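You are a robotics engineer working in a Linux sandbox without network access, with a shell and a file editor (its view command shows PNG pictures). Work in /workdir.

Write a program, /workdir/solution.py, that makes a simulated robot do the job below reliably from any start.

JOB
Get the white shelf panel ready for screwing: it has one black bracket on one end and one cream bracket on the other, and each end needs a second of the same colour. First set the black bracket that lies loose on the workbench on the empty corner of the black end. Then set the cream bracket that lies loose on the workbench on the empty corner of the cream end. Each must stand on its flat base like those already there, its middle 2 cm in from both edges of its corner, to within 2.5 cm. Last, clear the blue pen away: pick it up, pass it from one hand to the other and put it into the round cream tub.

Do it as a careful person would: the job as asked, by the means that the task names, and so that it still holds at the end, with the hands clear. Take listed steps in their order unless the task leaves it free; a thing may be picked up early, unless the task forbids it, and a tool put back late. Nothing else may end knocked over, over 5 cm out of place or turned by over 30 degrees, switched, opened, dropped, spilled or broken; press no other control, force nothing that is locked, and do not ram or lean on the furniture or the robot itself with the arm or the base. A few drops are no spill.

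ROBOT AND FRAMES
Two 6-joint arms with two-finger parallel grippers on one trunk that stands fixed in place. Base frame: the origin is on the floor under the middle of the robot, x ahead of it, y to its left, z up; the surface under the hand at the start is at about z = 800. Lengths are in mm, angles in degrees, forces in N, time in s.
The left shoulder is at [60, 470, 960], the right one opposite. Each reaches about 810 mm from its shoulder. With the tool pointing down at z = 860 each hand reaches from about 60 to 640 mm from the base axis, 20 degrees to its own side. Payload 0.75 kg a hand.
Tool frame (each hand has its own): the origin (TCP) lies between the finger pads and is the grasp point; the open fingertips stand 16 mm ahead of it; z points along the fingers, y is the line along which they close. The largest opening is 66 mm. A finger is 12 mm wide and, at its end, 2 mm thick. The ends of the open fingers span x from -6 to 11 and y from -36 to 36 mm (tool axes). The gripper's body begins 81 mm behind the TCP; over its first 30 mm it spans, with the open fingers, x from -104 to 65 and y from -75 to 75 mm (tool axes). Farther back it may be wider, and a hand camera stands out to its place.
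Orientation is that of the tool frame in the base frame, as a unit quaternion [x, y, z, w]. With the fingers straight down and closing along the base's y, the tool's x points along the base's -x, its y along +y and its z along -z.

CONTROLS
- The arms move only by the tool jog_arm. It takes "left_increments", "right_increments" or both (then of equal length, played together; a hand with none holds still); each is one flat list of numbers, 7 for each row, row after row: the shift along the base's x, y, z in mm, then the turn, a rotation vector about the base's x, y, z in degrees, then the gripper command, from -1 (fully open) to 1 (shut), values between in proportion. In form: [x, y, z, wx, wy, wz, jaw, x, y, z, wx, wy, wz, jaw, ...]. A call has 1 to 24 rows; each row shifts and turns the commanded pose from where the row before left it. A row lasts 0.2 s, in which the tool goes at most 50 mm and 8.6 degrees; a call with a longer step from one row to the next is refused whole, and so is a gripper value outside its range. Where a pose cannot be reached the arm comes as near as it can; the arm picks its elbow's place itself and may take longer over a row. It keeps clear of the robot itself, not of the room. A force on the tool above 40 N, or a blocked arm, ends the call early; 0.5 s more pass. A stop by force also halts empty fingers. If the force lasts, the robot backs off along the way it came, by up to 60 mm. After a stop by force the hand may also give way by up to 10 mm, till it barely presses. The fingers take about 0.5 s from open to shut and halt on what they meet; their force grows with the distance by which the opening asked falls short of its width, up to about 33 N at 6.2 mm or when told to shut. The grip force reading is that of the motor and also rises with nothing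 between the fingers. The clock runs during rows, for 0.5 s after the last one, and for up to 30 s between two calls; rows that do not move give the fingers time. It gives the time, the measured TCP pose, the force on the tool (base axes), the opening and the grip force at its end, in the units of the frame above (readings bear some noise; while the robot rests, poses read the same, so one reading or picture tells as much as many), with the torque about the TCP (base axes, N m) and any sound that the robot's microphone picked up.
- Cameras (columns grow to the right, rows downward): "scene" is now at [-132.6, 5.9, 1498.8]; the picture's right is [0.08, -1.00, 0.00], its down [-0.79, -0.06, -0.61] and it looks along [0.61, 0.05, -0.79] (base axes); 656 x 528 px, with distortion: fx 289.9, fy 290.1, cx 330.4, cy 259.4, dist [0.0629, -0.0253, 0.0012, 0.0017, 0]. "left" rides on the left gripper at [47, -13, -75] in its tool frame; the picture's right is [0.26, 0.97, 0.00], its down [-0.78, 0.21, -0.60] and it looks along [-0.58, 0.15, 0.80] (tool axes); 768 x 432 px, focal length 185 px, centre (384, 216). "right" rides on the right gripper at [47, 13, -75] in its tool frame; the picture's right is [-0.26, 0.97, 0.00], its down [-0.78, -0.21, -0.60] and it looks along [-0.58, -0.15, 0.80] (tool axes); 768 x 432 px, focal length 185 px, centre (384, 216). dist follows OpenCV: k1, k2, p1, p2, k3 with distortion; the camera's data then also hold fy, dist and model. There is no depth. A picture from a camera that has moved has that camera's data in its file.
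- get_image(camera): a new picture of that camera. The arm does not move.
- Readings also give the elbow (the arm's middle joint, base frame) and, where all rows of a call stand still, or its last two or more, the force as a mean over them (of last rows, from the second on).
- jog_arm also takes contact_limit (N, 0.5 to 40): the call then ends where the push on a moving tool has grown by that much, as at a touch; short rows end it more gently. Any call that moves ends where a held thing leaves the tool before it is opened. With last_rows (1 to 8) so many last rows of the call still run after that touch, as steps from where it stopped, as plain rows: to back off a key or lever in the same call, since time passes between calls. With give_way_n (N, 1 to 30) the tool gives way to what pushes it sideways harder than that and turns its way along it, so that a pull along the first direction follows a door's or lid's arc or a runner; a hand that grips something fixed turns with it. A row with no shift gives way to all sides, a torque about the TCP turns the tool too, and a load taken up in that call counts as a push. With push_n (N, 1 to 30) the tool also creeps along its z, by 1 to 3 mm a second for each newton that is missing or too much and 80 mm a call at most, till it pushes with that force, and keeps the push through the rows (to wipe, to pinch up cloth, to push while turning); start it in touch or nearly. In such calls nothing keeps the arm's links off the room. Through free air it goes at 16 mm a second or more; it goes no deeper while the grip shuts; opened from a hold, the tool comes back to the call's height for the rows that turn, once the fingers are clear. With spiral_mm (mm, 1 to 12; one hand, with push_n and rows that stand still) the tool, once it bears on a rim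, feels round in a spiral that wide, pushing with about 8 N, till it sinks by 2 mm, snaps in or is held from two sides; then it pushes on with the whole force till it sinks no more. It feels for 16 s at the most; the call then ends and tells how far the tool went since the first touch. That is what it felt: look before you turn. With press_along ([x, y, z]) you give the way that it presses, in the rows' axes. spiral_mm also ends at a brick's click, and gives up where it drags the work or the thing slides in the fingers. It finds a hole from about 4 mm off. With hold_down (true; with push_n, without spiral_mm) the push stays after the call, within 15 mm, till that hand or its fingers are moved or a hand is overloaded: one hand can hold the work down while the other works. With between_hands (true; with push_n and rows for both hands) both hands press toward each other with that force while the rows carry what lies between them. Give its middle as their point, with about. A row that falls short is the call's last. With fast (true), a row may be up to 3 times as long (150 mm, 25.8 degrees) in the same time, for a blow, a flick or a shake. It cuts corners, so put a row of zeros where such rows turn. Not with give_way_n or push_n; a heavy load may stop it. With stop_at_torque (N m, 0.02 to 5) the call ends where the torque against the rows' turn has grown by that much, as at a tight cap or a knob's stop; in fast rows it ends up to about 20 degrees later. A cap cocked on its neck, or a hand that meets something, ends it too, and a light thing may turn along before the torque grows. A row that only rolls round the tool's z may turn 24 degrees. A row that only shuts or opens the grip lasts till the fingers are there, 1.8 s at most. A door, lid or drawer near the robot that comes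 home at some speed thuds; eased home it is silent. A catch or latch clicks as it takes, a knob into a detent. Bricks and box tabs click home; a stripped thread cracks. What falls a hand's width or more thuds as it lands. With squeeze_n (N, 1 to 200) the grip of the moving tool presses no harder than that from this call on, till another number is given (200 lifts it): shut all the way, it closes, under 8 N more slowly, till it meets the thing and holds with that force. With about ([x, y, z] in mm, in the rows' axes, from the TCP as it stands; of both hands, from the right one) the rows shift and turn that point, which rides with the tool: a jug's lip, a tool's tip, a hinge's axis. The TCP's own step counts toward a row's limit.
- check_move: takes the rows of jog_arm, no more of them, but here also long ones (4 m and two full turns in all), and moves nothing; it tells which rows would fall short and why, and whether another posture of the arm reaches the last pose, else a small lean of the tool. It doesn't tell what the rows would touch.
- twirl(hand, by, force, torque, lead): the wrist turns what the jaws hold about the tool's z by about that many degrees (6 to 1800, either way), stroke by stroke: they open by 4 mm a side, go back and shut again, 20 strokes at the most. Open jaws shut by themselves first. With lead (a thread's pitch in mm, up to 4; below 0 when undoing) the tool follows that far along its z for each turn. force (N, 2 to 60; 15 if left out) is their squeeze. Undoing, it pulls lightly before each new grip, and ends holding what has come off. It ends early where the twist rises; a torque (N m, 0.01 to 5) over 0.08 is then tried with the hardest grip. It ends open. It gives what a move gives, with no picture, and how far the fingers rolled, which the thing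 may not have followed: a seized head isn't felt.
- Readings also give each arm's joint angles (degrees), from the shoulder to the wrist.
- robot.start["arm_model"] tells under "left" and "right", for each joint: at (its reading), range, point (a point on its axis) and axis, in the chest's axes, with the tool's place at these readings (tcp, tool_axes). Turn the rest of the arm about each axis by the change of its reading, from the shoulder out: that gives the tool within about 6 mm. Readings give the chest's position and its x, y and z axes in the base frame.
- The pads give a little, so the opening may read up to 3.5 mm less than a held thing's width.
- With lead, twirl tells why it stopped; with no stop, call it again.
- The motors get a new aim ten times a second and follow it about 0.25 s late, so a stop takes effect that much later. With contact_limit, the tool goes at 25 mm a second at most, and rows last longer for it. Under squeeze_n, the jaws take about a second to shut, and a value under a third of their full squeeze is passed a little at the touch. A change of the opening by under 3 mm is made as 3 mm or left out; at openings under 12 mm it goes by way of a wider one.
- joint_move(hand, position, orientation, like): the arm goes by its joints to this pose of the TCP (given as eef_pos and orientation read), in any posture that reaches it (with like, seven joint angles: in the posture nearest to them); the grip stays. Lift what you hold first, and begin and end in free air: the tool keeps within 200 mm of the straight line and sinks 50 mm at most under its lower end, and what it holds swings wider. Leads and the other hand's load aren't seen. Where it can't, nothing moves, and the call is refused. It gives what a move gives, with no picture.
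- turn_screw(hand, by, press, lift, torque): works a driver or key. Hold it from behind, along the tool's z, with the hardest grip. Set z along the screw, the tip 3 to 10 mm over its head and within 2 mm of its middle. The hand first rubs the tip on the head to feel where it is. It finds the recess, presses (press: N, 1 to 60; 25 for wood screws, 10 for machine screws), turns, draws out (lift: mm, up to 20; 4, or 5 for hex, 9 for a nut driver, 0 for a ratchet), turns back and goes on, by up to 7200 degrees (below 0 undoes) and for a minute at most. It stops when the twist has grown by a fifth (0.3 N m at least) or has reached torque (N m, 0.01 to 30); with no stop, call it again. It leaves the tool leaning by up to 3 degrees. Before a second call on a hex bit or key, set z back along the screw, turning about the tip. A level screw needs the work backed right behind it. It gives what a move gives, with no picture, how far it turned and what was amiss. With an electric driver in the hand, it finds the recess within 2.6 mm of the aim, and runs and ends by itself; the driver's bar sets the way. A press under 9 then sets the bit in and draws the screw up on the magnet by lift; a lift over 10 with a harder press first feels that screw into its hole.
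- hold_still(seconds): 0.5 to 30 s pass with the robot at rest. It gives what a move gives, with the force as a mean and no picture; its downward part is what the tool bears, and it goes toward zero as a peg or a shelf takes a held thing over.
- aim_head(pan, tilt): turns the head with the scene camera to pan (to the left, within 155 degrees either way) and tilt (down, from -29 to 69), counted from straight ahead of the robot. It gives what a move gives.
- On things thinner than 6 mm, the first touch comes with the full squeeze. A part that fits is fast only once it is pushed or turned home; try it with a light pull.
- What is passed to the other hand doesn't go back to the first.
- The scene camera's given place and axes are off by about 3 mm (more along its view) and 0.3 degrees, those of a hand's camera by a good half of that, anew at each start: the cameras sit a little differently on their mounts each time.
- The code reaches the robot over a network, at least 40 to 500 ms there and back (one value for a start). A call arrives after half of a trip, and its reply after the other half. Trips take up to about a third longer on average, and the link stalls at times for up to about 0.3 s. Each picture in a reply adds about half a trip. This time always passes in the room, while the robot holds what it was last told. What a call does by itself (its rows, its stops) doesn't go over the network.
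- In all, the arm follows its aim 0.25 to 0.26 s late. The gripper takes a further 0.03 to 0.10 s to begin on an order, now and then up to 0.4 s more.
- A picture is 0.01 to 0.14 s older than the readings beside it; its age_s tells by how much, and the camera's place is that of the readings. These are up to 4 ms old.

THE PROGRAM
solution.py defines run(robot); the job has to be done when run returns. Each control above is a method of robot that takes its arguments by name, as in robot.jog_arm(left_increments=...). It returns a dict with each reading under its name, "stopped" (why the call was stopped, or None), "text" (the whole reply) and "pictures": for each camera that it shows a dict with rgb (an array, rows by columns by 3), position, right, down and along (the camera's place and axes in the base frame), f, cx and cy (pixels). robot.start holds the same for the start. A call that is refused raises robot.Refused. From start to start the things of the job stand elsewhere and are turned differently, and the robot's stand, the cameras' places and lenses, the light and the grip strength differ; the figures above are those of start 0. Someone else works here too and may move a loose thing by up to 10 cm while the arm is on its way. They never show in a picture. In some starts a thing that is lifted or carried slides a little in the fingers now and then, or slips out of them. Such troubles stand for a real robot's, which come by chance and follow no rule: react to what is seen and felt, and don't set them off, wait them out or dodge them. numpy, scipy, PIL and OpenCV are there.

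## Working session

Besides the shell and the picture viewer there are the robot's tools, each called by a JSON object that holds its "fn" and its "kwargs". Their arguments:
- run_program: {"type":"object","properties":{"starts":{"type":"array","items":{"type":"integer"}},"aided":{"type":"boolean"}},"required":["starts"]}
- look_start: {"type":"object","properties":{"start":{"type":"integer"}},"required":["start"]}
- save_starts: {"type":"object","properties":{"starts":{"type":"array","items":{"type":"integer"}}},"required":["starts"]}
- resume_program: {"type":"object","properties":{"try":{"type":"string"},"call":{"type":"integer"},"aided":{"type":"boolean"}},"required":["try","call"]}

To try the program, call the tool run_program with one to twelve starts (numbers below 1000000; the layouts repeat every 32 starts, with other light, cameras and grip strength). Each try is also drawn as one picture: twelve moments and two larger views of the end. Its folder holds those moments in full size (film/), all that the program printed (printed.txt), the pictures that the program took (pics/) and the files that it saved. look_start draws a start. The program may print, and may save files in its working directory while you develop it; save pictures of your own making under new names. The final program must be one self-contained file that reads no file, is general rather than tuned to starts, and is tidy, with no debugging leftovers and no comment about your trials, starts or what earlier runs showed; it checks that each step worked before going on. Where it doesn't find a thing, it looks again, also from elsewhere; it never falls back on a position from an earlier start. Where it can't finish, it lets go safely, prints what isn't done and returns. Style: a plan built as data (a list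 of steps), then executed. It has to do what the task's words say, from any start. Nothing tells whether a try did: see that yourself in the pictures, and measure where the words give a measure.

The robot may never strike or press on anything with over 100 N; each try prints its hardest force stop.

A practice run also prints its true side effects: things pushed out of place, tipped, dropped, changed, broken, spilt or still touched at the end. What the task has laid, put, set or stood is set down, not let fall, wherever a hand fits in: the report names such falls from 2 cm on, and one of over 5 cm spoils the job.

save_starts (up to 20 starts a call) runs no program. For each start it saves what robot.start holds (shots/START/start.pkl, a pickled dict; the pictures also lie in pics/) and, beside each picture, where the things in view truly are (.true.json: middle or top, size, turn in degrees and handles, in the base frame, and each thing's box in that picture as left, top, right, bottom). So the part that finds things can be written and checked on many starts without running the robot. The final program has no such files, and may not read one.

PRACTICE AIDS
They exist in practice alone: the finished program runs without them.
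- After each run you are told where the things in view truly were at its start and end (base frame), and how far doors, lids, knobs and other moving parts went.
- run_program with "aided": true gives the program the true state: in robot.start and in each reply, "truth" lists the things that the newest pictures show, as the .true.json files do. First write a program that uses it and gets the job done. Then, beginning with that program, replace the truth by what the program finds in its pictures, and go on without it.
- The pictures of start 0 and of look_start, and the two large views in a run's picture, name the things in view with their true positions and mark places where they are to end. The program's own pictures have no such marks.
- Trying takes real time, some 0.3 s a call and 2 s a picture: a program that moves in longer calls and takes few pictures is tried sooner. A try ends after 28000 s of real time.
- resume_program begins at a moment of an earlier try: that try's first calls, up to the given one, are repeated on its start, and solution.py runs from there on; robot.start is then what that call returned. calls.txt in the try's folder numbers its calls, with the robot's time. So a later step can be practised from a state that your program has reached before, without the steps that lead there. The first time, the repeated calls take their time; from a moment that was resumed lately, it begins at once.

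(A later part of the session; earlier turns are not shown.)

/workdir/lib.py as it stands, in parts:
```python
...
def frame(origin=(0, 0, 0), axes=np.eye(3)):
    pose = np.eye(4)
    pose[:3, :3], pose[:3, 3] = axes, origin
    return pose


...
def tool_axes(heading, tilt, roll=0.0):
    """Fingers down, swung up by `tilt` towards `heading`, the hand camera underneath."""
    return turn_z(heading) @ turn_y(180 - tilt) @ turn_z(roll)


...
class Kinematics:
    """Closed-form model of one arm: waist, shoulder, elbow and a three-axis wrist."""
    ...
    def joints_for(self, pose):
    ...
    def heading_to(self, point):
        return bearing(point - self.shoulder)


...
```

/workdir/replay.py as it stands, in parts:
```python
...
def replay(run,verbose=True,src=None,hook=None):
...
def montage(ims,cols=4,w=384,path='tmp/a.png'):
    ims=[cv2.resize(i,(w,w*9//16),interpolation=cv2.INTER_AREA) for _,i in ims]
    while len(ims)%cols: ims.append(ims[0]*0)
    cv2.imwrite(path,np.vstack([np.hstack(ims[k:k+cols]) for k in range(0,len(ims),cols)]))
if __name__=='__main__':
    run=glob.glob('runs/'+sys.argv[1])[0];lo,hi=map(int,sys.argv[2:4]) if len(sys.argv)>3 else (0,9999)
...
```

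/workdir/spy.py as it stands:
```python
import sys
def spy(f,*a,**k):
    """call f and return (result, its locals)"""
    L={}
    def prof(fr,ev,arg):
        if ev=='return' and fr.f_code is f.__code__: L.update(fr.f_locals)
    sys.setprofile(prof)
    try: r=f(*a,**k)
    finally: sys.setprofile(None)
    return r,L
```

{"fn": "run_program", "kwargs": {"starts": [0,2,3,4,5,6], "aided": true}}

```text
start 0: the program ran to its end; ended at 311 s after 179 calls; force stops 2, the hardest at 40 N; side effects: screw tub was pushed out of place; picture: runs/008_start0/film.png
truly, at the start (base frame, mm): shelf bracket middle [331.0, -171.0, 809.0], turned 134.0 degrees; shelf panel face top [382.0, 107.0, 810.0], turned -45.0 degrees; shelf bracket middle [453.0, 240.0, 809.0], turned -90.0 degrees; ballpoint pen middle [324.0, -27.0, 804.0], turned 95.0 degrees; screw tub middle [625.0, 298.0, 843.0], turned -90.0 degrees; shelf panel middle [382.0, 107.0, 805.0], turned -45.0 degrees; drill shaving middle [256.0, 300.0, 803.0], turned 126.0 degrees; shelf bracket middle [242.0, 191.0, 819.0], turned -90.0 degrees; crumpled paper wipe middle [435.0, 507.0, 812.0], its own corners [[419.0, 555.0, 808.0], [402.0, 450.0, 805.0], [475.0, 461.0, 813.0], [450.0, 568.0, 815.0]], 67% lying open; shelf bracket middle [529.0, 21.0, 819.0], turned -135.0 degrees; steel pincers middle [443.0, 542.0, 805.0], turned -155.0 degrees; spray button middle [705.0, 240.0, 915.0], slid to -0.0 (shut 0.0, open 4.0); pincers handle middle [448.0, 556.0, 804.0], turned to 0.0 degrees (shut 0.0, open 30.0); sprayer collar middle [705.0, 240.0, 898.0], turned 110.0 degrees; marking gauge strip middle [556.0, 546.0, 804.0], turned -102.0 degrees; small spray bottle middle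 [705.0, 240.0, 851.0], turned 110.0 degrees
truly, at the end (base frame, mm): shelf bracket middle [455.0, -36.0, 819.0], turned -153.0 degrees; shelf panel face top [378.0, 110.0, 810.0], turned -45.0 degrees; shelf bracket middle [307.0, 254.0, 819.0], turned -106.0 degrees; ballpoint pen middle [642.0, 232.0, 865.0], turned -6.0 degrees; screw tub middle [639.0, 209.0, 843.0], turned -108.0 degrees; crumpled paper wipe middle [435.0, 507.0, 812.0], its own corners [[419.0, 555.0, 808.0], [402.0, 450.0, 805.0], [475.0, 461.0, 813.0], [450.0, 568.0, 815.0]], 67% lying open; pincers handle middle [448.0, 556.0, 804.0], turned to 0.0 degrees (shut 0.0, open 30.0); steel pincers middle [443.0, 542.0, 805.0], turned -155.0 degrees; screw box middle [365.0, 679.0, 828.0], turned -66.0 degrees; shelf bracket middle [238.0, 192.0, 819.0], turned -90.0 degrees; plastic sliver middle [479.0, 651.0, 803.0], turned -61.0 degrees; marking gauge strip middle [556.0, 546.0, 804.0], turned -102.0 degrees; long drawer board middle [626.0, -354.0, 885.0], turned -6.0 degrees; drawer frame middle [617.0, -605.0, 870.0], turned -93.0 degrees
truly, parts that move: spray button slides from 0 (shut) to 4 (open) mm: -0 at the start, -0 to -0 on the way, -0 at the end; pincers handle turns from 0 (shut) to 30 (open) degrees: 0 at the start, 0 to 0 on the way, 0 at the end; tape hook slides from 0 (shut) to 400 (open) mm: -0 at the start, -0 to -0 on the way, -0 at the end; tape lock slides from 0 (shut) to 7 (open) mm: 0 at the start, 0 to 0 on the way, 0 at the end
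Setback: the right hand missed the pen
Setback: the pen is not in the tub
Setback: the left arm was stopped: stopped in row 8 (left hand): the force on the tool passed its limit at 40 N (the readings are from after the stop); the commanded pose is now the measured one

start 2: the program ran to its end; ended at 209 s after 133 calls; force stops 0; side effects: none; picture: runs/008_start2/film.png
truly, at the start (base frame, mm): shelf bracket middle [296.0, -324.0, 809.0], turned 94.0 degrees; shelf panel face top [382.0, -43.0, 810.0], turned -45.0 degrees; shelf bracket middle [453.0, 90.0, 809.0], turned -90.0 degrees; ballpoint pen middle [324.0, -177.0, 804.0], turned 95.0 degrees; screw tub middle [610.0, 45.0, 843.0], turned -88.0 degrees; shelf bracket middle [242.0, 41.0, 819.0], turned -90.0 degrees; shelf panel middle [382.0, -43.0, 805.0], turned -45.0 degrees; shelf bracket middle [529.0, -129.0, 819.0], turned -135.0 degrees; crumpled paper wipe middle [435.0, 357.0, 812.0], its own corners [[419.0, 405.0, 808.0], [402.0, 300.0, 805.0], [475.0, 311.0, 813.0], [450.0, 418.0, 815.0]], 67% lying open; wrist loop middle [669.0, -166.0, 803.0]; long drawer board middle [626.0, -504.0, 885.0], turned -6.0 degrees; long drawer board middle [626.0, -502.0, 875.0], turned -6.0 degrees; steel pincers middle [443.0, 392.0, 805.0], turned -155.0 degrees; tape measure middle [671.0, -94.0, 818.0], turned 50.0 degrees; pincers handle middle [448.0, 406.0, 804.0], turned to -0.0 degrees (shut 0.0, open 30.0); long drawer board middle [628.0, -503.0, 865.0], turned -6.0 degrees
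truly, at the end (base frame, mm): shelf bracket middle [456.0, -188.0, 819.0], turned 95.0 degrees; shelf panel face top [383.0, -43.0, 810.0], turned -45.0 degrees; shelf bracket middle [311.0, 98.0, 819.0], turned -104.0 degrees; ballpoint pen middle [601.0, 61.0, 864.0], turned -15.0 degrees; screw tub middle [610.0, 45.0, 843.0], turned -88.0 degrees; screw box middle [365.0, 529.0, 828.0], turned -66.0 degrees; crumpled paper wipe middle [435.0, 357.0, 812.0], its own corners [[419.0, 405.0, 808.0], [402.0, 300.0, 805.0], [475.0, 311.0, 813.0], [450.0, 418.0, 815.0]], 67% lying open; pincers handle middle [448.0, 406.0, 804.0], turned to -0.0 degrees (shut 0.0, open 30.0); steel pincers middle [443.0, 392.0, 805.0], turned -155.0 degrees; plastic sliver middle [479.0, 501.0, 803.0], turned -61.0 degrees; notched plastic strip middle [414.0, 636.0, 801.0], turned -64.0 degrees; long drawer board middle [626.0, -504.0, 885.0], turned -6.0 degrees; marking gauge strip middle [556.0, 396.0, 804.0], turned -102.0 degrees; long drawer board middle [626.0, -502.0, 875.0], turned -6.0 degrees; long drawer board middle [628.0, -503.0, 865.0], turned -6.0 degrees; long drawer board middle [627.0, -499.0, 855.0], turned -6.0 degrees
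truly, parts that move: pincers handle turns from 0 (shut) to 30 (open) degrees: -0 at the start, -0 to -0 on the way, -0 at the end; spray button slides from 0 (shut) to 4 (open) mm: -0 at the start, -0 to -0 on the way, -0 at the end; tape lock slides from 0 (shut) to 7 (open) mm: 0 at the start, 0 to 0 on the way, 0 at the end; tape hook slides from 0 (shut) to 400 (open) mm: -0 at the start, -0 to -0 on the way, -0 at the end; battery release button slides from 0 (shut) to 4 (open) mm: -0 at the start, -0 to -0 on the way, -0 at the end

start 3: the program ran to its end; ended at 222 s after 132 calls; force stops 0; side effects: none; picture: runs/008_start3/film.png
truly, at the start (base frame, mm): shelf bracket middle [410.0, -386.0, 809.0], turned -168.0 degrees; shelf panel face top [382.0, -143.0, 810.0], turned -45.0 degrees; shelf bracket middle [452.0, -10.0, 809.0], turned -90.0 degrees; ballpoint pen middle [324.0, -277.0, 804.0], turned 95.0 degrees; screw tub middle [614.0, -59.0, 843.0], turned 178.0 degrees; shelf bracket middle [242.0, -59.0, 819.0], turned -90.0 degrees; shelf panel middle [382.0, -143.0, 805.0], turned -45.0 degrees; crumpled paper wipe middle [435.0, 257.0, 812.0], its own corners [[419.0, 305.0, 808.0], [402.0, 200.0, 805.0], [475.0, 211.0, 813.0], [450.0, 318.0, 815.0]], 67% lying open; shelf bracket middle [529.0, -229.0, 819.0], turned -135.0 degrees; steel pincers middle [443.0, 292.0, 805.0], turned -155.0 degrees; pincers handle middle [448.0, 306.0, 804.0], turned to -0.0 degrees (shut 0.0, open 30.0); long drawer board middle [626.0, -604.0, 885.0], turned -6.0 degrees; long drawer board middle [626.0, -602.0, 875.0], turned -6.0 degrees; spray button middle [705.0, -10.0, 915.0], slid to -0.0 (shut 0.0, open 4.0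); long drawer board middle [628.0, -603.0, 865.0], turned -6.0 degrees; sprayer collar middle [705.0, -10.0, 898.0], turned 110.0 degrees
truly, at the end (base frame, mm): shelf bracket middle [463.0, -296.0, 819.0], turned -152.0 degrees; shelf panel face top [386.0, -150.0, 810.0], turned -45.0 degrees; shelf bracket middle [314.0, -5.0, 819.0], turned -77.0 degrees; ballpoint pen middle [324.0, -277.0, 804.0], turned 95.0 degrees; screw tub middle [614.0, -59.0, 843.0], turned 178.0 degrees; screw box middle [364.0, 429.0, 828.0], turned -66.0 degrees; notched plastic strip middle [414.0, 536.0, 801.0], turned -64.0 degrees; plastic sliver middle [479.0, 401.0, 803.0], turned -61.0 degrees; pincers handle middle [448.0, 306.0, 804.0], turned to -0.0 degrees (shut 0.0, open 30.0); steel pincers middle [443.0, 292.0, 805.0], turned -155.0 degrees; crumpled paper wipe middle [435.0, 257.0, 812.0], its own corners [[419.0, 305.0, 808.0], [402.0, 200.0, 805.0], [475.0, 211.0, 813.0], [450.0, 318.0, 815.0]], 67% lying open
truly, parts that move: pincers handle turns from 0 (shut) to 30 (open) degrees: -0 at the start, -0 to -0 on the way, -0 at the end; spray button slides from 0 (shut) to 4 (open) mm: -0 at the start, -0 to -0 on the way, -0 at the end; tape hook slides from 0 (shut) to 400 (open) mm: -0 at the start, -0 to -0 on the way, -0 at the end
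Setback: the cream bracket does not stand on its base
Setback: the cream bracket is not where it was
Setback: the cream bracket is not where it was
Setback: the cream bracket is not where it was
Not done: set the cream bracket on the empty corner of the cream end
Not done: pass the pen from one hand to the other and put it into the tub

start 4: the program ran to its end; ended at 300 s after 193 calls; force stops 0; side effects: none; picture: runs/008_start4/film.png
truly, at the start (base frame, mm): shelf bracket middle [314.0, -348.0, 809.0], turned 131.0 degrees; shelf panel face top [382.0, -93.0, 810.0], turned -45.0 degrees; shelf bracket middle [453.0, 40.0, 809.0], turned -90.0 degrees; ballpoint pen middle [324.0, -227.0, 804.0], turned 95.0 degrees; screw tub middle [590.0, 10.0, 843.0], turned -90.0 degrees; shelf bracket middle [242.0, -9.0, 819.0], turned -90.0 degrees; shelf panel middle [382.0, -93.0, 805.0], turned -45.0 degrees; shelf bracket middle [529.0, -179.0, 819.0], turned -135.0 degrees; crumpled paper wipe middle [435.0, 308.0, 812.0], its own corners [[419.0, 355.0, 808.0], [402.0, 250.0, 805.0], [475.0, 261.0, 813.0], [450.0, 368.0, 815.0]], 67% lying open; spray button middle [705.0, 41.0, 915.0], slid to -0.0 (shut 0.0, open 4.0); steel pincers middle [443.0, 342.0, 805.0], turned -155.0 degrees; sprayer collar middle [705.0, 41.0, 898.0], turned 110.0 degrees; pincers handle middle [448.0, 356.0, 804.0], turned to -0.0 degrees (shut 0.0, open 30.0)
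truly, at the end (base frame, mm): shelf bracket middle [459.0, -234.0, 819.0], turned 130.0 degrees; shelf panel face top [385.0, -91.0, 810.0], turned -44.0 degrees; shelf bracket middle [310.0, 50.0, 819.0], turned -91.0 degrees; ballpoint pen middle [583.0, 18.0, 859.0], turned -26.0 degrees; screw tub middle [591.0, 10.0, 843.0], turned -90.0 degrees; screw box middle [364.0, 480.0, 828.0], turned -66.0 degrees; notched plastic strip middle [414.0, 586.0, 801.0], turned -64.0 degrees; pincers handle middle [448.0, 356.0, 804.0], turned to -0.0 degrees (shut 0.0, open 30.0); plastic sliver middle [479.0, 451.0, 803.0], turned -61.0 degrees; crumpled paper wipe middle [435.0, 308.0, 812.0], its own corners [[419.0, 355.0, 808.0], [402.0, 250.0, 805.0], [475.0, 261.0, 813.0], [450.0, 368.0, 815.0]], 67% lying open; steel pincers middle [443.0, 342.0, 805.0], turned -155.0 degrees; long drawer board middle [626.0, -553.0, 885.0], turned -6.0 degrees; long drawer board middle [626.0, -551.0, 875.0], turned -6.0 degrees; marking gauge strip middle [556.0, 346.0, 804.0], turned -102.0 degrees
truly, parts that move: spray button slides from 0 (shut) to 4 (open) mm: -0 at the start, -0 to -0 on the way, -0 at the end; pincers handle turns from 0 (shut) to 30 (open) degrees: -0 at the start, -0 to -0 on the way, -0 at the end; tape hook slides from 0 (shut) to 400 (open) mm: -0 at the start, -0 to -0 on the way, -0 at the end; tape lock slides from 0 (shut) to 7 (open) mm: 0 at the start, 0 to 0 on the way, 0 at the end; battery release button slides from 0 (shut) to 4 (open) mm: -0 at the start, -0 to -0 on the way, -0 at the end
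Setback: the tub is not round the pen
Setback: the tub is not round the pen
Setback: the tub is not round the pen

start 5: the program ran to its end; ended at 304 s after 177 calls; force stops 0; side effects: none; picture: runs/008_start5/film.png
truly, at the start (base frame, mm): shelf bracket middle [307.0, -323.0, 809.0], turned -46.0 degrees; shelf panel face top [382.0, -93.0, 810.0], turned -45.0 degrees; shelf bracket middle [453.0, 40.0, 809.0], turned -90.0 degrees; ballpoint pen middle [324.0, -227.0, 804.0], turned 95.0 degrees; screw tub middle [633.0, 118.0, 843.0], turned 92.0 degrees; shelf bracket middle [242.0, -9.0, 819.0], turned -90.0 degrees; shelf panel middle [382.0, -93.0, 805.0], turned -45.0 degrees; shelf bracket middle [529.0, -179.0, 819.0], turned -135.0 degrees; crumpled paper wipe middle [435.0, 308.0, 812.0], its own corners [[419.0, 355.0, 808.0], [402.0, 250.0, 805.0], [475.0, 261.0, 813.0], [450.0, 368.0, 815.0]], 67% lying open; wrist loop middle [669.0, -216.0, 803.0]; tape measure middle [671.0, -144.0, 818.0], turned 50.0 degrees; steel pincers middle [443.0, 342.0, 805.0], turned -155.0 degrees; pincers handle middle [448.0, 356.0, 804.0], turned to -0.0 degrees (shut 0.0, open 30.0); spray button middle [705.0, 41.0, 915.0], slid to -0.0 (shut 0.0, open 4.0)
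truly, at the end (base frame, mm): shelf bracket middle [443.0, -233.0, 819.0], turned -50.0 degrees; shelf panel face top [380.0, -98.0, 810.0], turned -47.0 degrees; shelf bracket middle [314.0, 48.0, 819.0], turned -105.0 degrees; ballpoint pen middle [632.0, 133.0, 861.0], turned -33.0 degrees; screw tub middle [633.0, 118.0, 843.0], turned 92.0 degrees; screw box middle [364.0, 480.0, 828.0], turned -66.0 degrees; notched plastic strip middle [414.0, 586.0, 801.0], turned -64.0 degrees; pincers handle middle [448.0, 356.0, 804.0], turned to -0.0 degrees (shut 0.0, open 30.0); plastic sliver middle [479.0, 451.0, 803.0], turned -61.0 degrees; crumpled paper wipe middle [435.0, 308.0, 812.0], its own corners [[419.0, 355.0, 808.0], [402.0, 250.0, 805.0], [475.0, 261.0, 813.0], [450.0, 368.0, 815.0]], 67% lying open; steel pincers middle [443.0, 342.0, 805.0], turned -155.0 degrees; long drawer board middle [626.0, -553.0, 885.0], turned -6.0 degrees; long drawer board middle [626.0, -551.0, 875.0], turned -6.0 degrees; marking gauge strip middle [556.0, 346.0, 804.0], turned -102.0 degrees
truly, parts that move: pincers handle turns from 0 (shut) to 30 (open) degrees: -0 at the start, -0 to -0 on the way, -0 at the end; spray button slides from 0 (shut) to 4 (open) mm: -0 at the start, -0 to -0 on the way, -0 at the end; tape hook slides from 0 (shut) to 400 (open) mm: -0 at the start, -0 to -0 on the way, -0 at the end; tape lock slides from 0 (shut) to 7 (open) mm: 0 at the start, 0 to 0 on the way, 0 at the end
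Setback: the panel is not where it was
Setback: the right arm was stopped: stopped in row 8 (right hand): the held thing left the tool; the commanded pose is now the measured one

start 6: the program ran to its end; ended at 243 s after 155 calls; force stops 0; side effects: none; picture: runs/008_start6/film.png
truly, at the start (base frame, mm): shelf bracket middle [399.0, -368.0, 809.0], turned -133.0 degrees; shelf panel face top [382.0, -143.0, 810.0], turned -45.0 degrees; shelf bracket middle [452.0, -10.0, 809.0], turned -90.0 degrees; ballpoint pen middle [324.0, -277.0, 804.0], turned 95.0 degrees; screw tub middle [624.0, 87.0, 843.0], turned -163.0 degrees; shelf bracket middle [242.0, -59.0, 819.0], turned -90.0 degrees; shelf bracket middle [529.0, -229.0, 819.0], turned -135.0 degrees; shelf panel middle [382.0, -143.0, 805.0], turned -45.0 degrees; crumpled paper wipe middle [435.0, 257.0, 812.0], its own corners [[419.0, 305.0, 808.0], [402.0, 200.0, 805.0], [475.0, 211.0, 813.0], [450.0, 318.0, 815.0]], 67% lying open; long drawer board middle [626.0, -604.0, 885.0], turned -6.0 degrees; wrist loop middle [669.0, -266.0, 803.0]; long drawer board middle [626.0, -602.0, 875.0], turned -6.0 degrees; long drawer board middle [628.0, -603.0, 865.0], turned -6.0 degrees; long drawer board middle [627.0, -599.0, 855.0], turned -6.0 degrees; steel pincers middle [443.0, 292.0, 805.0], turned -155.0 degrees; tape measure middle [671.0, -194.0, 818.0], turned 50.0 degrees
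truly, at the end (base frame, mm): shelf bracket middle [458.0, -286.0, 819.0], turned -130.0 degrees; shelf panel face top [382.0, -143.0, 810.0], turned -45.0 degrees; shelf bracket middle [308.0, 8.0, 819.0], turned -74.0 degrees; ballpoint pen middle [608.0, 99.0, 865.0], turned 5.0 degrees; screw tub middle [624.0, 87.0, 843.0], turned -163.0 degrees; screw box middle [364.0, 429.0, 828.0], turned -66.0 degrees; notched plastic strip middle [414.0, 536.0, 801.0], turned -64.0 degrees; plastic sliver middle [479.0, 401.0, 803.0], turned -61.0 degrees; pincers handle middle [448.0, 306.0, 804.0], turned to 0.0 degrees (shut 0.0, open 30.0); steel pincers middle [443.0, 292.0, 805.0], turned -155.0 degrees; crumpled paper wipe middle [435.0, 257.0, 812.0], its own corners [[419.0, 305.0, 808.0], [402.0, 200.0, 805.0], [475.0, 211.0, 813.0], [450.0, 318.0, 815.0]], 67% lying open; long drawer board middle [626.0, -604.0, 885.0], turned -6.0 degrees
truly, parts that move: pincers handle turns from 0 (shut) to 30 (open) degrees: 0 at the start, 0 to 0 on the way, 0 at the end; tape hook slides from 0 (shut) to 400 (open) mm: -0 at the start, -0 to -0 on the way, -0 at the end; spray button slides from 0 (shut) to 4 (open) mm: -0 at the start, -0 to -0 on the way, -0 at the end; tape lock slides from 0 (shut) to 7 (open) mm: 0 at the start, 0 to 0 on the way, 0 at the end
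Setback: the black bracket is not where it was
```

```bash
cd /workdir && cat > rep_all.py <<'E'
import sys,glob,pickle,os
from replay import *
from multiprocessing import Pool
def f(run):
    out,ims,R,M=replay(run,False);open(run+'/rep.txt','w').write('\n'.join(out)+'\n');pickle.dump([(i,cv2.imencode('.png',m)[1]) for i,m in ims],open(run+'/ims.pkl','wb'))
if __name__=='__main__':
    cv2.setNumThreads(1)
    with Pool(2) as p: p.map(f,[r for a in sys.argv[1:] for r in sorted(glob.glob('runs/'+a))],1)
E
cat > ims.py <<'E'
# ims.py cols width run:call[,call..][:crop] ...   overlays if any, else raw pictures
import sys,pickle,cv2,numpy as np
from replay import montage
o=[]
for a in sys.argv[3:]:
    run,calls,*crop=a.split(':');run='runs/'+run
    try: I=dict(pickle.load(open(run+'/ims.pkl','rb'))[::-1])
    except Exception: I={}
    log=None
    for c in calls.split(','):
        raw=c.endswith('r');c=int(c.rstrip('r'))
        if c in I and not raw: m=cv2.imdecode(I[c],1)
        else:
            log=log or pickle.load(open(run+'/log.pkl','rb'));m=np.ascontiguousarray(np.array(list(log[c][2]['pictures'].values())[0]['rgb'],np.uint8)[...,::-1])
        if crop: x,y,w=map(int,crop[0].split(','));m=m[y:y+w*9//16,x:x+w]
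        o.append((c,m))
montage(o,int(sys.argv[1]),int(sys.argv[2]))
E
cat > calls.py <<'E'
# calls.py run lo hi
import sys,pickle,numpy as np
log=pickle.load(open('runs/'+sys.argv[1]+'/log.pkl','rb'));last={}
for i,(n,k,r) in enumerate(log):
    show=int(sys.argv[2])<=i<=int(sys.argv[3])
    if isinstance(r,str): print(i,n,r);continue
    if n=='get_image':
        T=[(t['name'][-3:],*[int(x) for x in t['centre']],int(t.get('yaw',0)),t.get('tilt')) for t in r.get('truth',[]) if t['name'] in('ballpoint pen','screw tub','shelf bracket','shelf panel')]
        if show: print(i,k['camera'],[t for t in T if t not in last])
        last.update({t:1 for t in T})
    elif n in('jog_arm','joint_move') and show and len(sys.argv)<5:
        h=k.get('hand') or list(k)[0].split('_')[0];print(i,h[0],np.round(r[h+'_eef_pos']).astype(int),r[h+'_finger_gap'],np.round(r[h+'_contact_force']).astype(int),'STOP' if r['stopped'] else '',r.get('sound') or '')
E
OMP_NUM_THREADS=1 python rep_all.py '008_*'; sed -n '/find_tub/,$p' runs/008_start0/rep.txt; python calls.py 008_start0 140 175
```

```text
75 find_tub sup 42 [625.1 301.9 800. ] err [ 0.  4. -0.]
80 fit_pen x [-5.2  6.2  0.5  0.   0.  -7.9] res 1.0 ends [[1, 1]] err [-12.   8.   1.]
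82 fit_pen x [ 2.6  1.   0.   0.   0.  -2.1] res 0.9 ends [[1, 1]] err [-9.  9.  1.]
90 touch_down [39.6 36.7 36.8 35.1 35.3 34.3] xy [-1.1 27.2]
91 fit_pen x [ 2.2 -6.7 -0.   0.   0.   1.7] res 1.7 ends [[0, 1]] err [-7.  2. 35.]
92 grip right gap 0.0 held [-38.    0.   11.4] q [ 58.  42.  67.   2.  63. -98.] tilt 8
92 >>> Setback: the right hand missed the pen
99 find_tub sup 41 [625.1 302.4 799.9] err [ 0.  4. -0.]
104 fit_pen x [-1.5  3.6  0.7 -0.   0.  -6.8] res 0.8 ends [[1, 1]] err [-8.  5.  1.]
106 fit_pen x [ 0.5 -0.8  0.   0.   0.  -0.3] res 1.4 ends [[1, 1]] err [-7.  5.  1.]
115 touch_down [9.9 7.3 5.5 4.2 1.6 1.2 1.1] xy [ 0.7 -1.5]
116 fit_pen x [ 1.5 -1.   0.   0.   0.  -0. ] res 1.9 ends [[1, 1]] err [-6.  4.  2.]
117 grip right gap 7.4 held [-38.    0.   11.4] q [  56.   46.   66.    0.   69. -122.] tilt 0
127 fit_pen x [-6.3 -1.7  7.4  0.  -6.6  8.3] res 1.0 ends [[1, 0], [1, 0]] err [ 4. -1. 17.]
129 fit_pen x [ 0.5  0.7 -0.3 -0.  -0.8 -1.4] res 0.7 ends [[1, 0]] err [ 6. -1. 16.]
131 fit_pen x [ 1.5  1.2 -0.5  0.  -0.9  0.3] res 0.8 ends [[1, 0]] err [ 7. -1. 15.]
132 grip left gap 9.4 held [25.4 -0.  39.6] q [  43.   19.  106.  109.   41. -132.] tilt 75
140 find_tub sup 27 [616.1 302.6 794.9] err [-9.  5. -5.]
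140 fit_pen x [ 0.4  0.2 -0.3 -0.   5.9 -0.8] res 0.5 ends [[0, 1]] err [ 1.  3. -2.]
142 find_tub sup 41 [624.8 302.2 800.1] err [-0.  4.  0.]
147 touch_down [6.7 4.  4.1 4.1] xy [-3.  -2.6]
148 find_tub sup 23 [624.9 302.6 796.7] err [-0.  5. -3.]
153 find_tub sup 34 [617.4 301.9 793.2] err [-8.  4. -7.]
153 shows_pen_in_tub 20
155 >>> Setback: the pen is not in the tub
157 find_tub sup 39 [625.  300.6 800.1] err [0. 3. 0.]
159 find_tub sup 35 [616.2 302.4 794.4] err [-9.  4. -6.]
159 shows_pen_in_tub 11
165 >>> Setback: the left arm was stopped: stopped in row 8 (left hand): the force on the tool passed its limit at 40 N (the readings are from after the stop); the commanded pose is now the measured one
171 find_tub sup 34 [637.4 213.  800. ] err [-2.  4.  0.]
173 find_tub sup 36 [630.6 216.2 795.5] err [-8.  7. -5.]
173 shows_pen_in_tub 53
177 find_tub sup 36 [630.8 216.3 794.8] err [-8.  7. -5.]
177 shows_pen_in_tub 59
140 left [('pen', 527, 327, 1003, -4, 2)]
141 l [ 632  302 1018] 9.0 [-21   7  -8]  
142 scene [('pen', 622, 302, 971, -4, 6)]
143 l [625 298 920] 9.0 [ 3 -1  6]  
144 l [624 297 918] 9.0 [-9  4  3]  
145 l [624 297 918] 9.0 [1 0 7]  
146 l [624 297 918] 9.0 [4 0 9]  
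147 l [624 297 918] 9.0 [-7  2  4]  
148 left [('pen', 614, 295, 871, -3, 6)]
149 l [624 298 916] 39.8 [0 0 3]  
150 l [622 297 982] 39.8 [ 0  1 -8]  
151 l [ 622  297 1046] 39.8 [-22   7  -8]  
152 l [ 529  331 1047] 39.8 [16 -5  4]  
153 left [('pen', 628, 289, 867, -1, 20)]
155 l [ 264  469 1116] 39.8 [ 9 -3  6]  
157 scene [('pen', 637, 286, 863, -1, 29)]
158 l [ 529  326 1051] 39.8 [-14   4  -4]  
159 left []
161 l [ 264  469 1116] 39.8 [ 9 -1  7]  
162 l [ 263  469 1117] 39.8 [10 -1  6]  
163 l [ 571  373 1041] 39.8 [-22   7 -10]  
164 l [606 361 858] 39.8 [-4  1  4]  
165 l [648 350 828] 39.8 [ 3 -1  2] STOP 
168 l [562 362 828] 39.8 [-5  2  7]  
169 l [554 383 943] 39.8 [-2  2 -8]  
170 l [ 262  470 1117] 39.8 [9 0 8]  
171 scene [('pen', 642, 232, 865, -6, 25), ('tub', 639, 209, 843, -108, 0)]
172 l [ 546  251 1050] 39.8 [-11   5  -2]  
173 left []
175 l [ 264  470 1117] 39.8 [10 -1  6]  
```

```bash
cd /workdir && python calls.py 008_start0 78 92; grep -E "tub|touch" runs/008_start4/rep.txt | tail -n +4; grep shows runs/008*/rep.txt;  python ims.py 3 448 008_start0:82,91,116,148 008_start0:153r:250,60,260 008_start4:$(grep -B1 'round the' runs/008_start4/rep.txt | head -1 | cut -d' ' -f1)
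```

```text
78 r [ 338   -6 1028] 39.4 [19 29 10]  
79 r [337  -6 921] 39.4 [3 6 8]  
80 right []
81 r [349  -7 872] 39.4 [2 5 7]  
82 right []
83 r [348  -8 868] 32.4 [-13 -18  -2]  
84 r [352  -5 856] 32.4 [-12 -16   1]  
85 r [352   5 853] 32.4 [16 22 -2]  
86 r [352   6 853] 32.4 [15 22 -2]  
87 r [351   6 852] 32.4 [13 18 -2]  
88 r [352   6 852] 32.4 [11 18 -1]  
89 r [352   6 851] 32.4 [12 20  0]  
90 r [352   6 851] 32.4 [10 16 -4]  
91 right []
92 r [351   5 850] 0.0 [16 24 -3]  
96 touch_down [12.   9.9  8.4  5.4  3.6  1.9  0.6  0.6] xy [ 0.7 -0.5]
121 find_tub sup 25 [594.9   2.4 806.5] err [ 5. -8.  7.]
123 find_tub sup 33 [590.   16.7 800.2] err [-0.  7.  0.]
132 touch_down [12.2 10.1  7.6  7.6  4.4  3.2  2.7  2.7] xy [2.5 1.2]
133 find_tub sup 8 [590.7  -0.6 800.5] err [  1. -11.   0.]
133 >>> Setback: the tub is not round the pen
138 find_tub sup 35 [589.2  15.8 800. ] err [-1.  6. -0.]
140 find_tub sup 28 [596.    0.8 802.1] err [ 6. -9.  2.]
142 find_tub sup 35 [588.1  17.8 800. ] err [-2.  8.  0.]
152 touch_down [13.8 12.7 11.   8.9  5.8  5.6  4.2  4.1  4.1] xy [2.1 0.6]
153 find_tub sup 10 [593.7  -0.9 800.1] err [  3. -11.   0.]
153 >>> Setback: the tub is not round the pen
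158 find_tub sup 35 [594.1  15.1 800.1] err [3. 5. 0.]
160 find_tub sup 24 [598.3  -0.6 801.4] err [  7. -11.   1.]
162 find_tub sup 35 [594.4  14.5 800.2] err [3. 4. 0.]
167 touch_down [9.  6.3 6.1 6. ] xy [1.9 1.2]
168 find_tub sup 4 [595.6  -8.3 801. ] err [  5. -18.   1.]
168 >>> Setback: the tub is not round the pen
173 find_tub sup 34 [592.2  15.  800. ] err [1. 5. 0.]
175 find_tub sup 26 [596.3   1.6 803.4] err [ 5. -8.  3.]
177 find_tub sup 33 [590.8  17.  800.1] err [-0.  7.  0.]
185 touch_down [11.4  9.   6.9  5.9  2.6  2.3  2.3] xy [2.4 0.4]
186 find_tub sup 21 [587.8  -2.2 802.2] err [ -3. -12.   2.]
191 find_tub sup 29 [599.3  -1.6 799.8] err [  8. -12.  -0.]
191 shows_pen_in_tub 130
runs/008_start0/rep.txt:153 shows_pen_in_tub 20
runs/008_start0/rep.txt:159 shows_pen_in_tub 11
runs/008_start0/rep.txt:173 shows_pen_in_tub 53
runs/008_start0/rep.txt:177 shows_pen_in_tub 59
runs/008_start2/rep.txt:131 shows_pen_in_tub 121
runs/008_start4/rep.txt:191 shows_pen_in_tub 130
runs/008_start5/rep.txt:175 shows_pen_in_tub 79
runs/008_start6/rep.txt:153 shows_pen_in_tub 132
```

View /workdir/tmp/a.png

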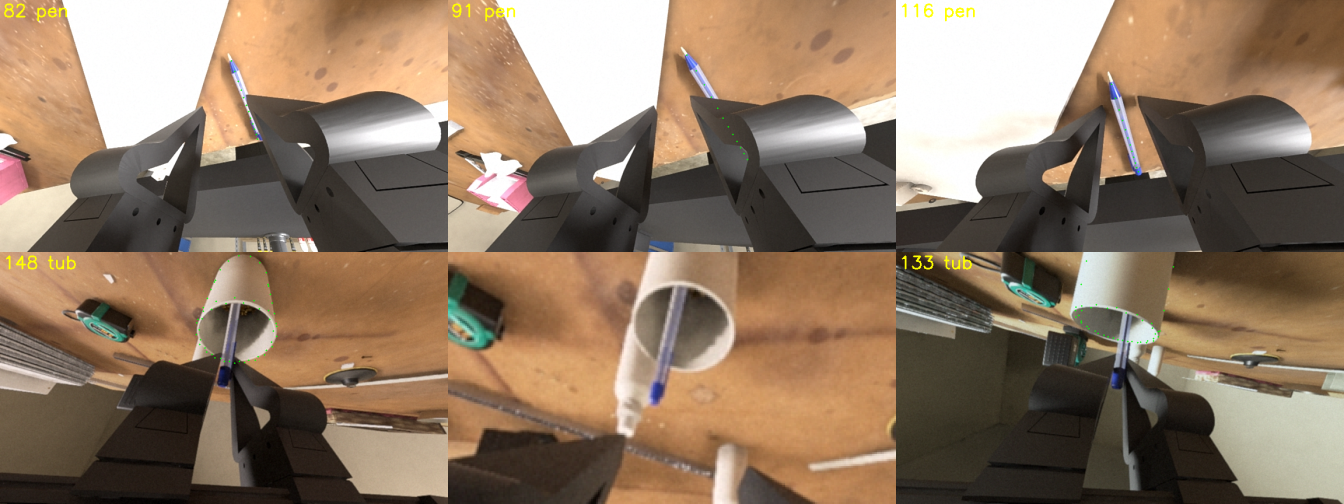

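```bash
cd /workdir && python - <<'E'
import pickle,glob,re,collections,numpy as np
np.set_printoptions(precision=1,suppress=True,linewidth=220)
C=collections.Counter()
for f in sorted(glob.glob('runs/00[78]*/log.pkl')):
    log=pickle.load(open(f,'rb'))
    for i,(n,k,r) in enumerate(log):
        if n in('jog_arm','joint_move'):
            L=[l for l in r['text'].split('\n') if not re.match(r'(left_|right_|time_s|chest|head)',l)]
            key=re.sub(r'[-\d.]+','#',' '.join(L));C[key]+=1
            if C[key]<=2 and len(key)>60 or '008_start0' in f and i==78: print(f[5:15],i,' '.join(L)[:420])
    if '008_start0' in f: print(np.array(log[78][1]['right_increments']).reshape(-1,7)[[0,5,10,15,-2,-1]],len(log[78][1]['right_increments'])/7,log[77][2]['right_joint angles'],log[78][2]['right_joint angles'],[k for k in log[78][2] if not k.startswith(('left','right'))])
for k,v in C.items(): print(v,k[:80])
E
```

```text
008_start0 38 stops so far: 1, the hardest at 40 N stopped (right hand): the force on the tool passed its limit at 40 N (the readings are from after the stop); the commanded pose is now the measured one
008_start0 41 left joints allow a turn about the tool's z of: [170.0, -170.0] stops so far: 1, the hardest at 40 N
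008_start0 42 left joints allow a turn about the tool's z of: [170.0, -170.0] stops so far: 1, the hardest at 40 N
008_start0 76 right joints allow a turn about the tool's z of: [320.0, -20.0] stops so far: 1, the hardest at 40 N
008_start0 77 right hand out of reach, approached as far as the arm can: row 1 (row 1: joint 5 at its end (1 is at the shoulder); short by 8.0 mm and 3.0 degrees) right joints allow a turn about the tool's z of: [320.0, -20.0] stops so far: 1, the hardest at 40 N
008_start0 78 right joints allow a turn about the tool's z of: [290.0, -50.0] stops so far: 1, the hardest at 40 N
008_start0 165 left joints allow a turn about the tool's z of: [10.0, -330.0] stops so far: 2, the hardest at 40 N stopped in row 8 (left hand): the force on the tool passed its limit at 40 N (the readings are from after the stop); the commanded pose is now the measured oneTraceback (most recent call last):
  File "<stdin>", line 11, in <module>
IndexError: index 10 is out of bounds for axis 0 with size 10
```

```bash
cd /workdir && cat > odd.py <<'E'
import pickle,glob,re,sys,numpy as np
for f in [g for a in sys.argv[1:] for g in sorted(glob.glob(f'runs/{a}/log.pkl'))]:
    log=pickle.load(open(f,'rb'));F=[]
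    for i,(n,k,r) in enumerate(log):
        if isinstance(r,str): print(f[5:-8],i,n,r[:200]);continue
        if n in('jog_arm','joint_move'):
            h=k.get('hand') or list(k)[0].split('_')[0];F.append((round(np.linalg.norm(r[h+'_contact_force'])),i))
            L=[l for l in r['text'].split('\n') if l and not re.match(r'(left_|right_|time_s|chest|head|stops so|\w+ joints allow)',l)]
            if L: print(f[5:-8],i,n,' '.join(L)[:130],np.round(r[h+'_joint angles']).astype(int))
    print(f[5:-8],'max force',sorted(F)[-3:])
E
python odd.py '00[78]*'; python - <<'E'
from lib import *;import pickle
s=pickle.load(open('shots/1/start.pkl','rb'));print(s['arm_model']['right']['range'])
K=Kinematics(s['arm_model']['right'],np.array(s['chest position']))
for x,y,z,t in((260,0,1120,0),(330,0,1100,20),(380,0,1100,25),(380,-100,1100,25),(420,-100,1120,35)):
    p=np.array([x,-470+y,z]);print(x,y,z,t,K.joints_for(frame(p,tool_axes(K.heading_to(p),t))).round())
E
grep -E "bracket|panel|touch|grip" runs/008_start3/rep.txt | cut -c1-130; grep -B3 -A12 "panel is not" runs/008_start5/rep.txt | cut -c1-130;  grep -B4 "is not" runs/008_start6/rep.txt | cut -c1-130
```

```text
007_start1 max force [(22, 42), (24, 38), (27, 43)]
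008_start0 38 joint_move stopped (right hand): the force on the tool passed its limit at 40 N (the readings are from after the stop); the commanded pose is [  49   52    0   34   -6  118 -151]
008_start0 77 jog_arm right hand out of reach, approached as far as the arm can: row 1 (row 1: joint 5 at its end (1 is at the shoulder); short by 8.0 m [  49   61    0   18   -6  123 -146]
008_start0 165 jog_arm stopped in row 8 (left hand): the force on the tool passed its limit at 40 N (the readings are from after the stop); the commanded [  16   62    0   32  -15   84 -158]
008_start0 max force [(35, 38), (36, 78), (36, 97)]
008_start2 max force [(26, 45), (29, 37), (29, 47)]
008_start3 max force [(34, 47), (34, 125), (36, 95)]
008_start4 max force [(29, 190), (34, 49), (34, 171)]
008_start5 107 jog_arm stopped in row 8 (right hand): the held thing left the tool; the commanded pose is now the measured one [  39   18    0  108    0   55 -145]
008_start5 max force [(29, 61), (34, 173), (35, 56)]
008_start6 max force [(29, 69), (31, 66), (32, 68)]
[[-175.0, 175.0], [-104.0, 70.0], [0.0, 0.0], [2.0, 178.0], [-175.0, 175.0], [-105.0, 126.0], [-175.0, 175.0]]
260 0 1120 0 [  0. -29. 106.  -0. 103.  -0.]
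330 0 1100 20 [  0. -30. 112.   0.  77.  -0.]
380 0 1100 25 [  0. -23. 109.   0.  69.  -0.]
380 -100 1100 25 [-17. -20. 107.   0.  69.  -0.]
420 -100 1120 35 [-16. -19. 105.  -0.  59.   0.]
11 fit_bracket sup 87 black up=1 yaw 10 d [ -4.8 -17.8  -1.8] err [ -4. -20.  -1.]
15 fit_bracket sup 81 black up=1 yaw 13 d [ 0.2 12.6 -5.7] err [-4. -7. -5.]
19 fit_bracket sup 96 black up=1 yaw 15 d [0.9 4.2 2.9] err [-3. -3. -2.]
21 fit_bracket sup 83 black up=1 yaw 15 d [0.5 3.6 1. ] err [-2.  0. -1.]
22 grip right gap 18.5 held [1.2 0.  9.4] q [ 13.  17. 117.   0.  45.  -2.] tilt 0
25 panel_close_up doubt 2.0 n 38 at [ 456.8 -293.4  815.2] rot [ -4.   -1.8 -44.6]
32 touch_down [7.4 5.2 3.4 1.7 1.4 1.2] xy [ 2.1 -0.4]
35 fit_bracket sup 120 black up=1 yaw 28 d [ 3.9 -9.3 -2. ] err [-0. -7. -5.]
35 panel_close_up doubt 1.4 n 53 at [ 460.8 -302.1  816.7] rot [ -4.3  -2.2 -44.8]
45 fit_bracket sup 115 cream up=1 yaw 88 d [ -0.3 -18.    5. ] err [  4. -21.   5.]
49 fit_bracket sup 113 cream up=1 yaw 89 d [-1.4  9.4 -1.6] err [  2. -12.  -1.]
54 fit_bracket sup 121 cream up=1 yaw 90 d [-1.4  7.  -4. ] err [ 1. -5. -5.]
56 fit_bracket sup 130 cream up=1 yaw 90 d [-0.9  3.8 -2.1] err [ 0. -1. -7.]
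58 grip right gap 18.2 held [ 2.3 -0.  12.9] q [ 44.  50.  61.  17.  56. 127.] tilt 20
61 panel_close_up doubt 1.7 n 16 at [311.1 -10.5 817.7] rot [  0.2  -1.3 -46.6]
71 touch_down [ 8.1  6.4  4.5  2.5  0.7 -1.6 -2.9 -3.2 -2.9] xy [-0.3  2.4]
74 fit_bracket sup 40 cream up=1 yaw 103 d [ 3.2 -4.2 -1.8] err [ 0. -7. -6.]
74 >>> Setback: the cream bracket does not stand on its base
84 fit_bracket sup 64 cream up=0 yaw -136 d [-21.  -14.1   1.2] err [-23. -14.   2.]
87 fit_bracket sup 49 cream up=0 yaw -135 d [-13.9  -2.5   4.5] err [-37. -17.   5.]
91 fit_bracket sup 41 black up=0 yaw 90 d [-7.2  2.7 -0.5] err [-44. -14.   4.]
91 >>> Setback: the cream bracket is not where it was
102 fit_bracket sup 68 cream up=0 yaw -137 d [-29.3 -15.3   5.5] err [-25. -17.   6.]
105 fit_bracket sup 52 cream up=0 yaw -135 d [-17.9  -6.4   0.4] err [25. 36.  1.]
109 fit_bracket sup 46 black up=0 yaw 91 d [-1.7  8.5  2.3] err [-45. -15.   3.]
109 >>> Setback: the cream bracket is not where it was
120 fit_bracket sup 68 cream up=0 yaw -137 d [-29.4 -15.1   3.3] err [-25. -17.   4.]
123 fit_bracket sup 47 cream up=0 yaw -135 d [-9.   2.2 -0.4] err [-34. -15.  -0.]
127 fit_bracket sup 38 cream up=0 yaw 90 d [-10.    3.8   8.7] err [-44. -11.   9.]
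127 >>> Setback: the cream bracket is not where it was
132 >>> Not done: set the cream bracket on the empty corner of the cream end
21 fit_bracket sup 98 black up=1 yaw 134 d [ 0.4  0.  -3.2] err [ 2. -1. -7.]
22 grip right gap 18.5 held [ 2.4  0.  13.8] q [ 30.   8. 133.  -0.  39.  76.] tilt 0
25 panel_close_up doubt 2.0 n 14 at [ 451.6 -229.7  816.8] rot [ -1.6   0.  -46.6]
25 >>> Setback: the panel is not where it was
32 panel_close_up doubt 2.0 n 15 at [ 450.8 -228.9  816.8] rot [ -1.7  -0.1 -46.5]
41 touch_down [ 5.5  4.8  1.6  0.6 -2.2 -4.7 -4.9 -5. ] xy [0.9 1.4]
44 fit_bracket sup 120 black up=1 yaw 129 d [-7.3 -8.3 -1.4] err [ 1. -3. -9.]
44 panel_close_up doubt 2.0 n 29 at [ 450.6 -245.2  818.6] rot [ -2.6  -1.1 -48.9]
54 fit_bracket sup 134 cream up=1 yaw 88 d [-2.3  3.6  2. ] err [ 4. -1.  2.]
58 fit_bracket sup 127 cream up=1 yaw 89 d [-3.6  0.2  3.8] err [ 0. -1.  4.]
63 fit_bracket sup 138 cream up=1 yaw 90 d [ 0.3 -2.2  1.1] err [ 0. -3.  5.]
65 fit_bracket sup 117 cream up=1 yaw 89 d [-1.3  0.2 -3.7] err [-1. -3.  2.]
67 grip left gap 18.4 held [ 1.6  0.  11.8] q [ 45.  50.  57.   8.  66. 132.] tilt 10
70 panel_close_up doubt 1.3 n 34 at [310.9  47.8 817.9] rot [  0.7  -0.5 -47.9]
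77 touch_down [8.6 5.2 4.1 2.4 2.  2. ] xy [ 2.  -2.8]
80 fit_bracket sup 79 cream up=1 yaw 74 d [ 2.3 -0.5  3.7] err [ 1. -4.  5.]
11 fit_bracket sup 108 black up=1 yaw 46 d [-3.9  7.5  1.4] err [-4.  8.  2.]
15 fit_bracket sup 110 black up=1 yaw 46 d [ 1.  -5.3  0.8] err [-3.  3.  1.]
19 fit_bracket sup -36 cream up=1 yaw -55 d [-3.3 19.5 -5.7] err [86. -7. -4.]
19 >>> Setback: the black bracket is not where it was
```

```bash
cd /workdir && python ims.py 3 448 008_start3:74r,84r,84:250,80,280 008_start3:61 008_start5:25,44; python calls.py 008_start5 100 125; python - <<'E'
import pickle,glob,numpy as np
X=[]
for f in glob.glob('runs/00[78]*/log.pkl'):
    for n,k,r in pickle.load(open(f,'rb')):
        if n=='jog_arm':
            h=list(k)[0].split('_')[0]
            if r[h+'_eef_pos'][2]>850: X.append((r[h+'_joint angles'][3],np.linalg.norm(r[h+'_contact_force'])))
X=np.array(X)
print([(a,int(X[(X[:,0]>=a)&(X[:,0]<a+6),1].max())) for a in range(30,110,6)])
E
```

```text
100 r [ 363 -222  817] 32.6 [1 2 6]  
101 r [ 363 -222  816] 32.6 [1 2 8]  
102 r [ 363 -222  816] 32.8 [-4 -2 13]  
103 r [ 363 -221  816] 32.9 [-2  0 18]  
104 r [ 363 -221  816] 32.9 [-4 -2 11]  
105 right []
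106 r [ 365 -227  816] 7.6 [-5 -9 12]  
107 r [ 365 -224  854] 0.0 [ 1 -1  0] STOP 
110 r [ 364 -224  854] 36.0 [-2 -1 -1]  
111 r [ 367 -222  912] 36.0 [ -2  -1 -10]  
112 r [ 368 -220 1058] 36.0 [ 0 -2 -9]  
113 r [ 264 -469 1117] 36.0 [11  1  7]  
114 scene [('pen', 328, -229, 804, 94, 90)]
115 r [ 264 -470 1117] 40.0 [ 8 -1  5]  
116 r [ 320 -316 1040] 40.0 [-9 -7 -6]  
117 r [ 351 -233 1000] 40.0 [-11  -9  -4]  
118 r [ 351 -232  897] 40.0 [3 3 6]  
119 right []
120 r [ 368 -230  846] 40.0 [-11  -8   3]  
121 right []
122 r [ 369 -230  846] 32.0 [-6 -4  3]  
123 r [ 365 -228  829] 32.0 [4 2 5]  
124 r [ 365 -228  827] 32.0 [0 0 5]  
125 r [ 365 -227  825] 32.0 [0 0 5]  
[(30, 35), (36, 36), (42, 33), (48, 32), (54, 28), (60, 29), (66, 26), (72, 19), (78, 20), (84, 20), (90, 17), (96, 19), (102, 20), (108, 18)]
```

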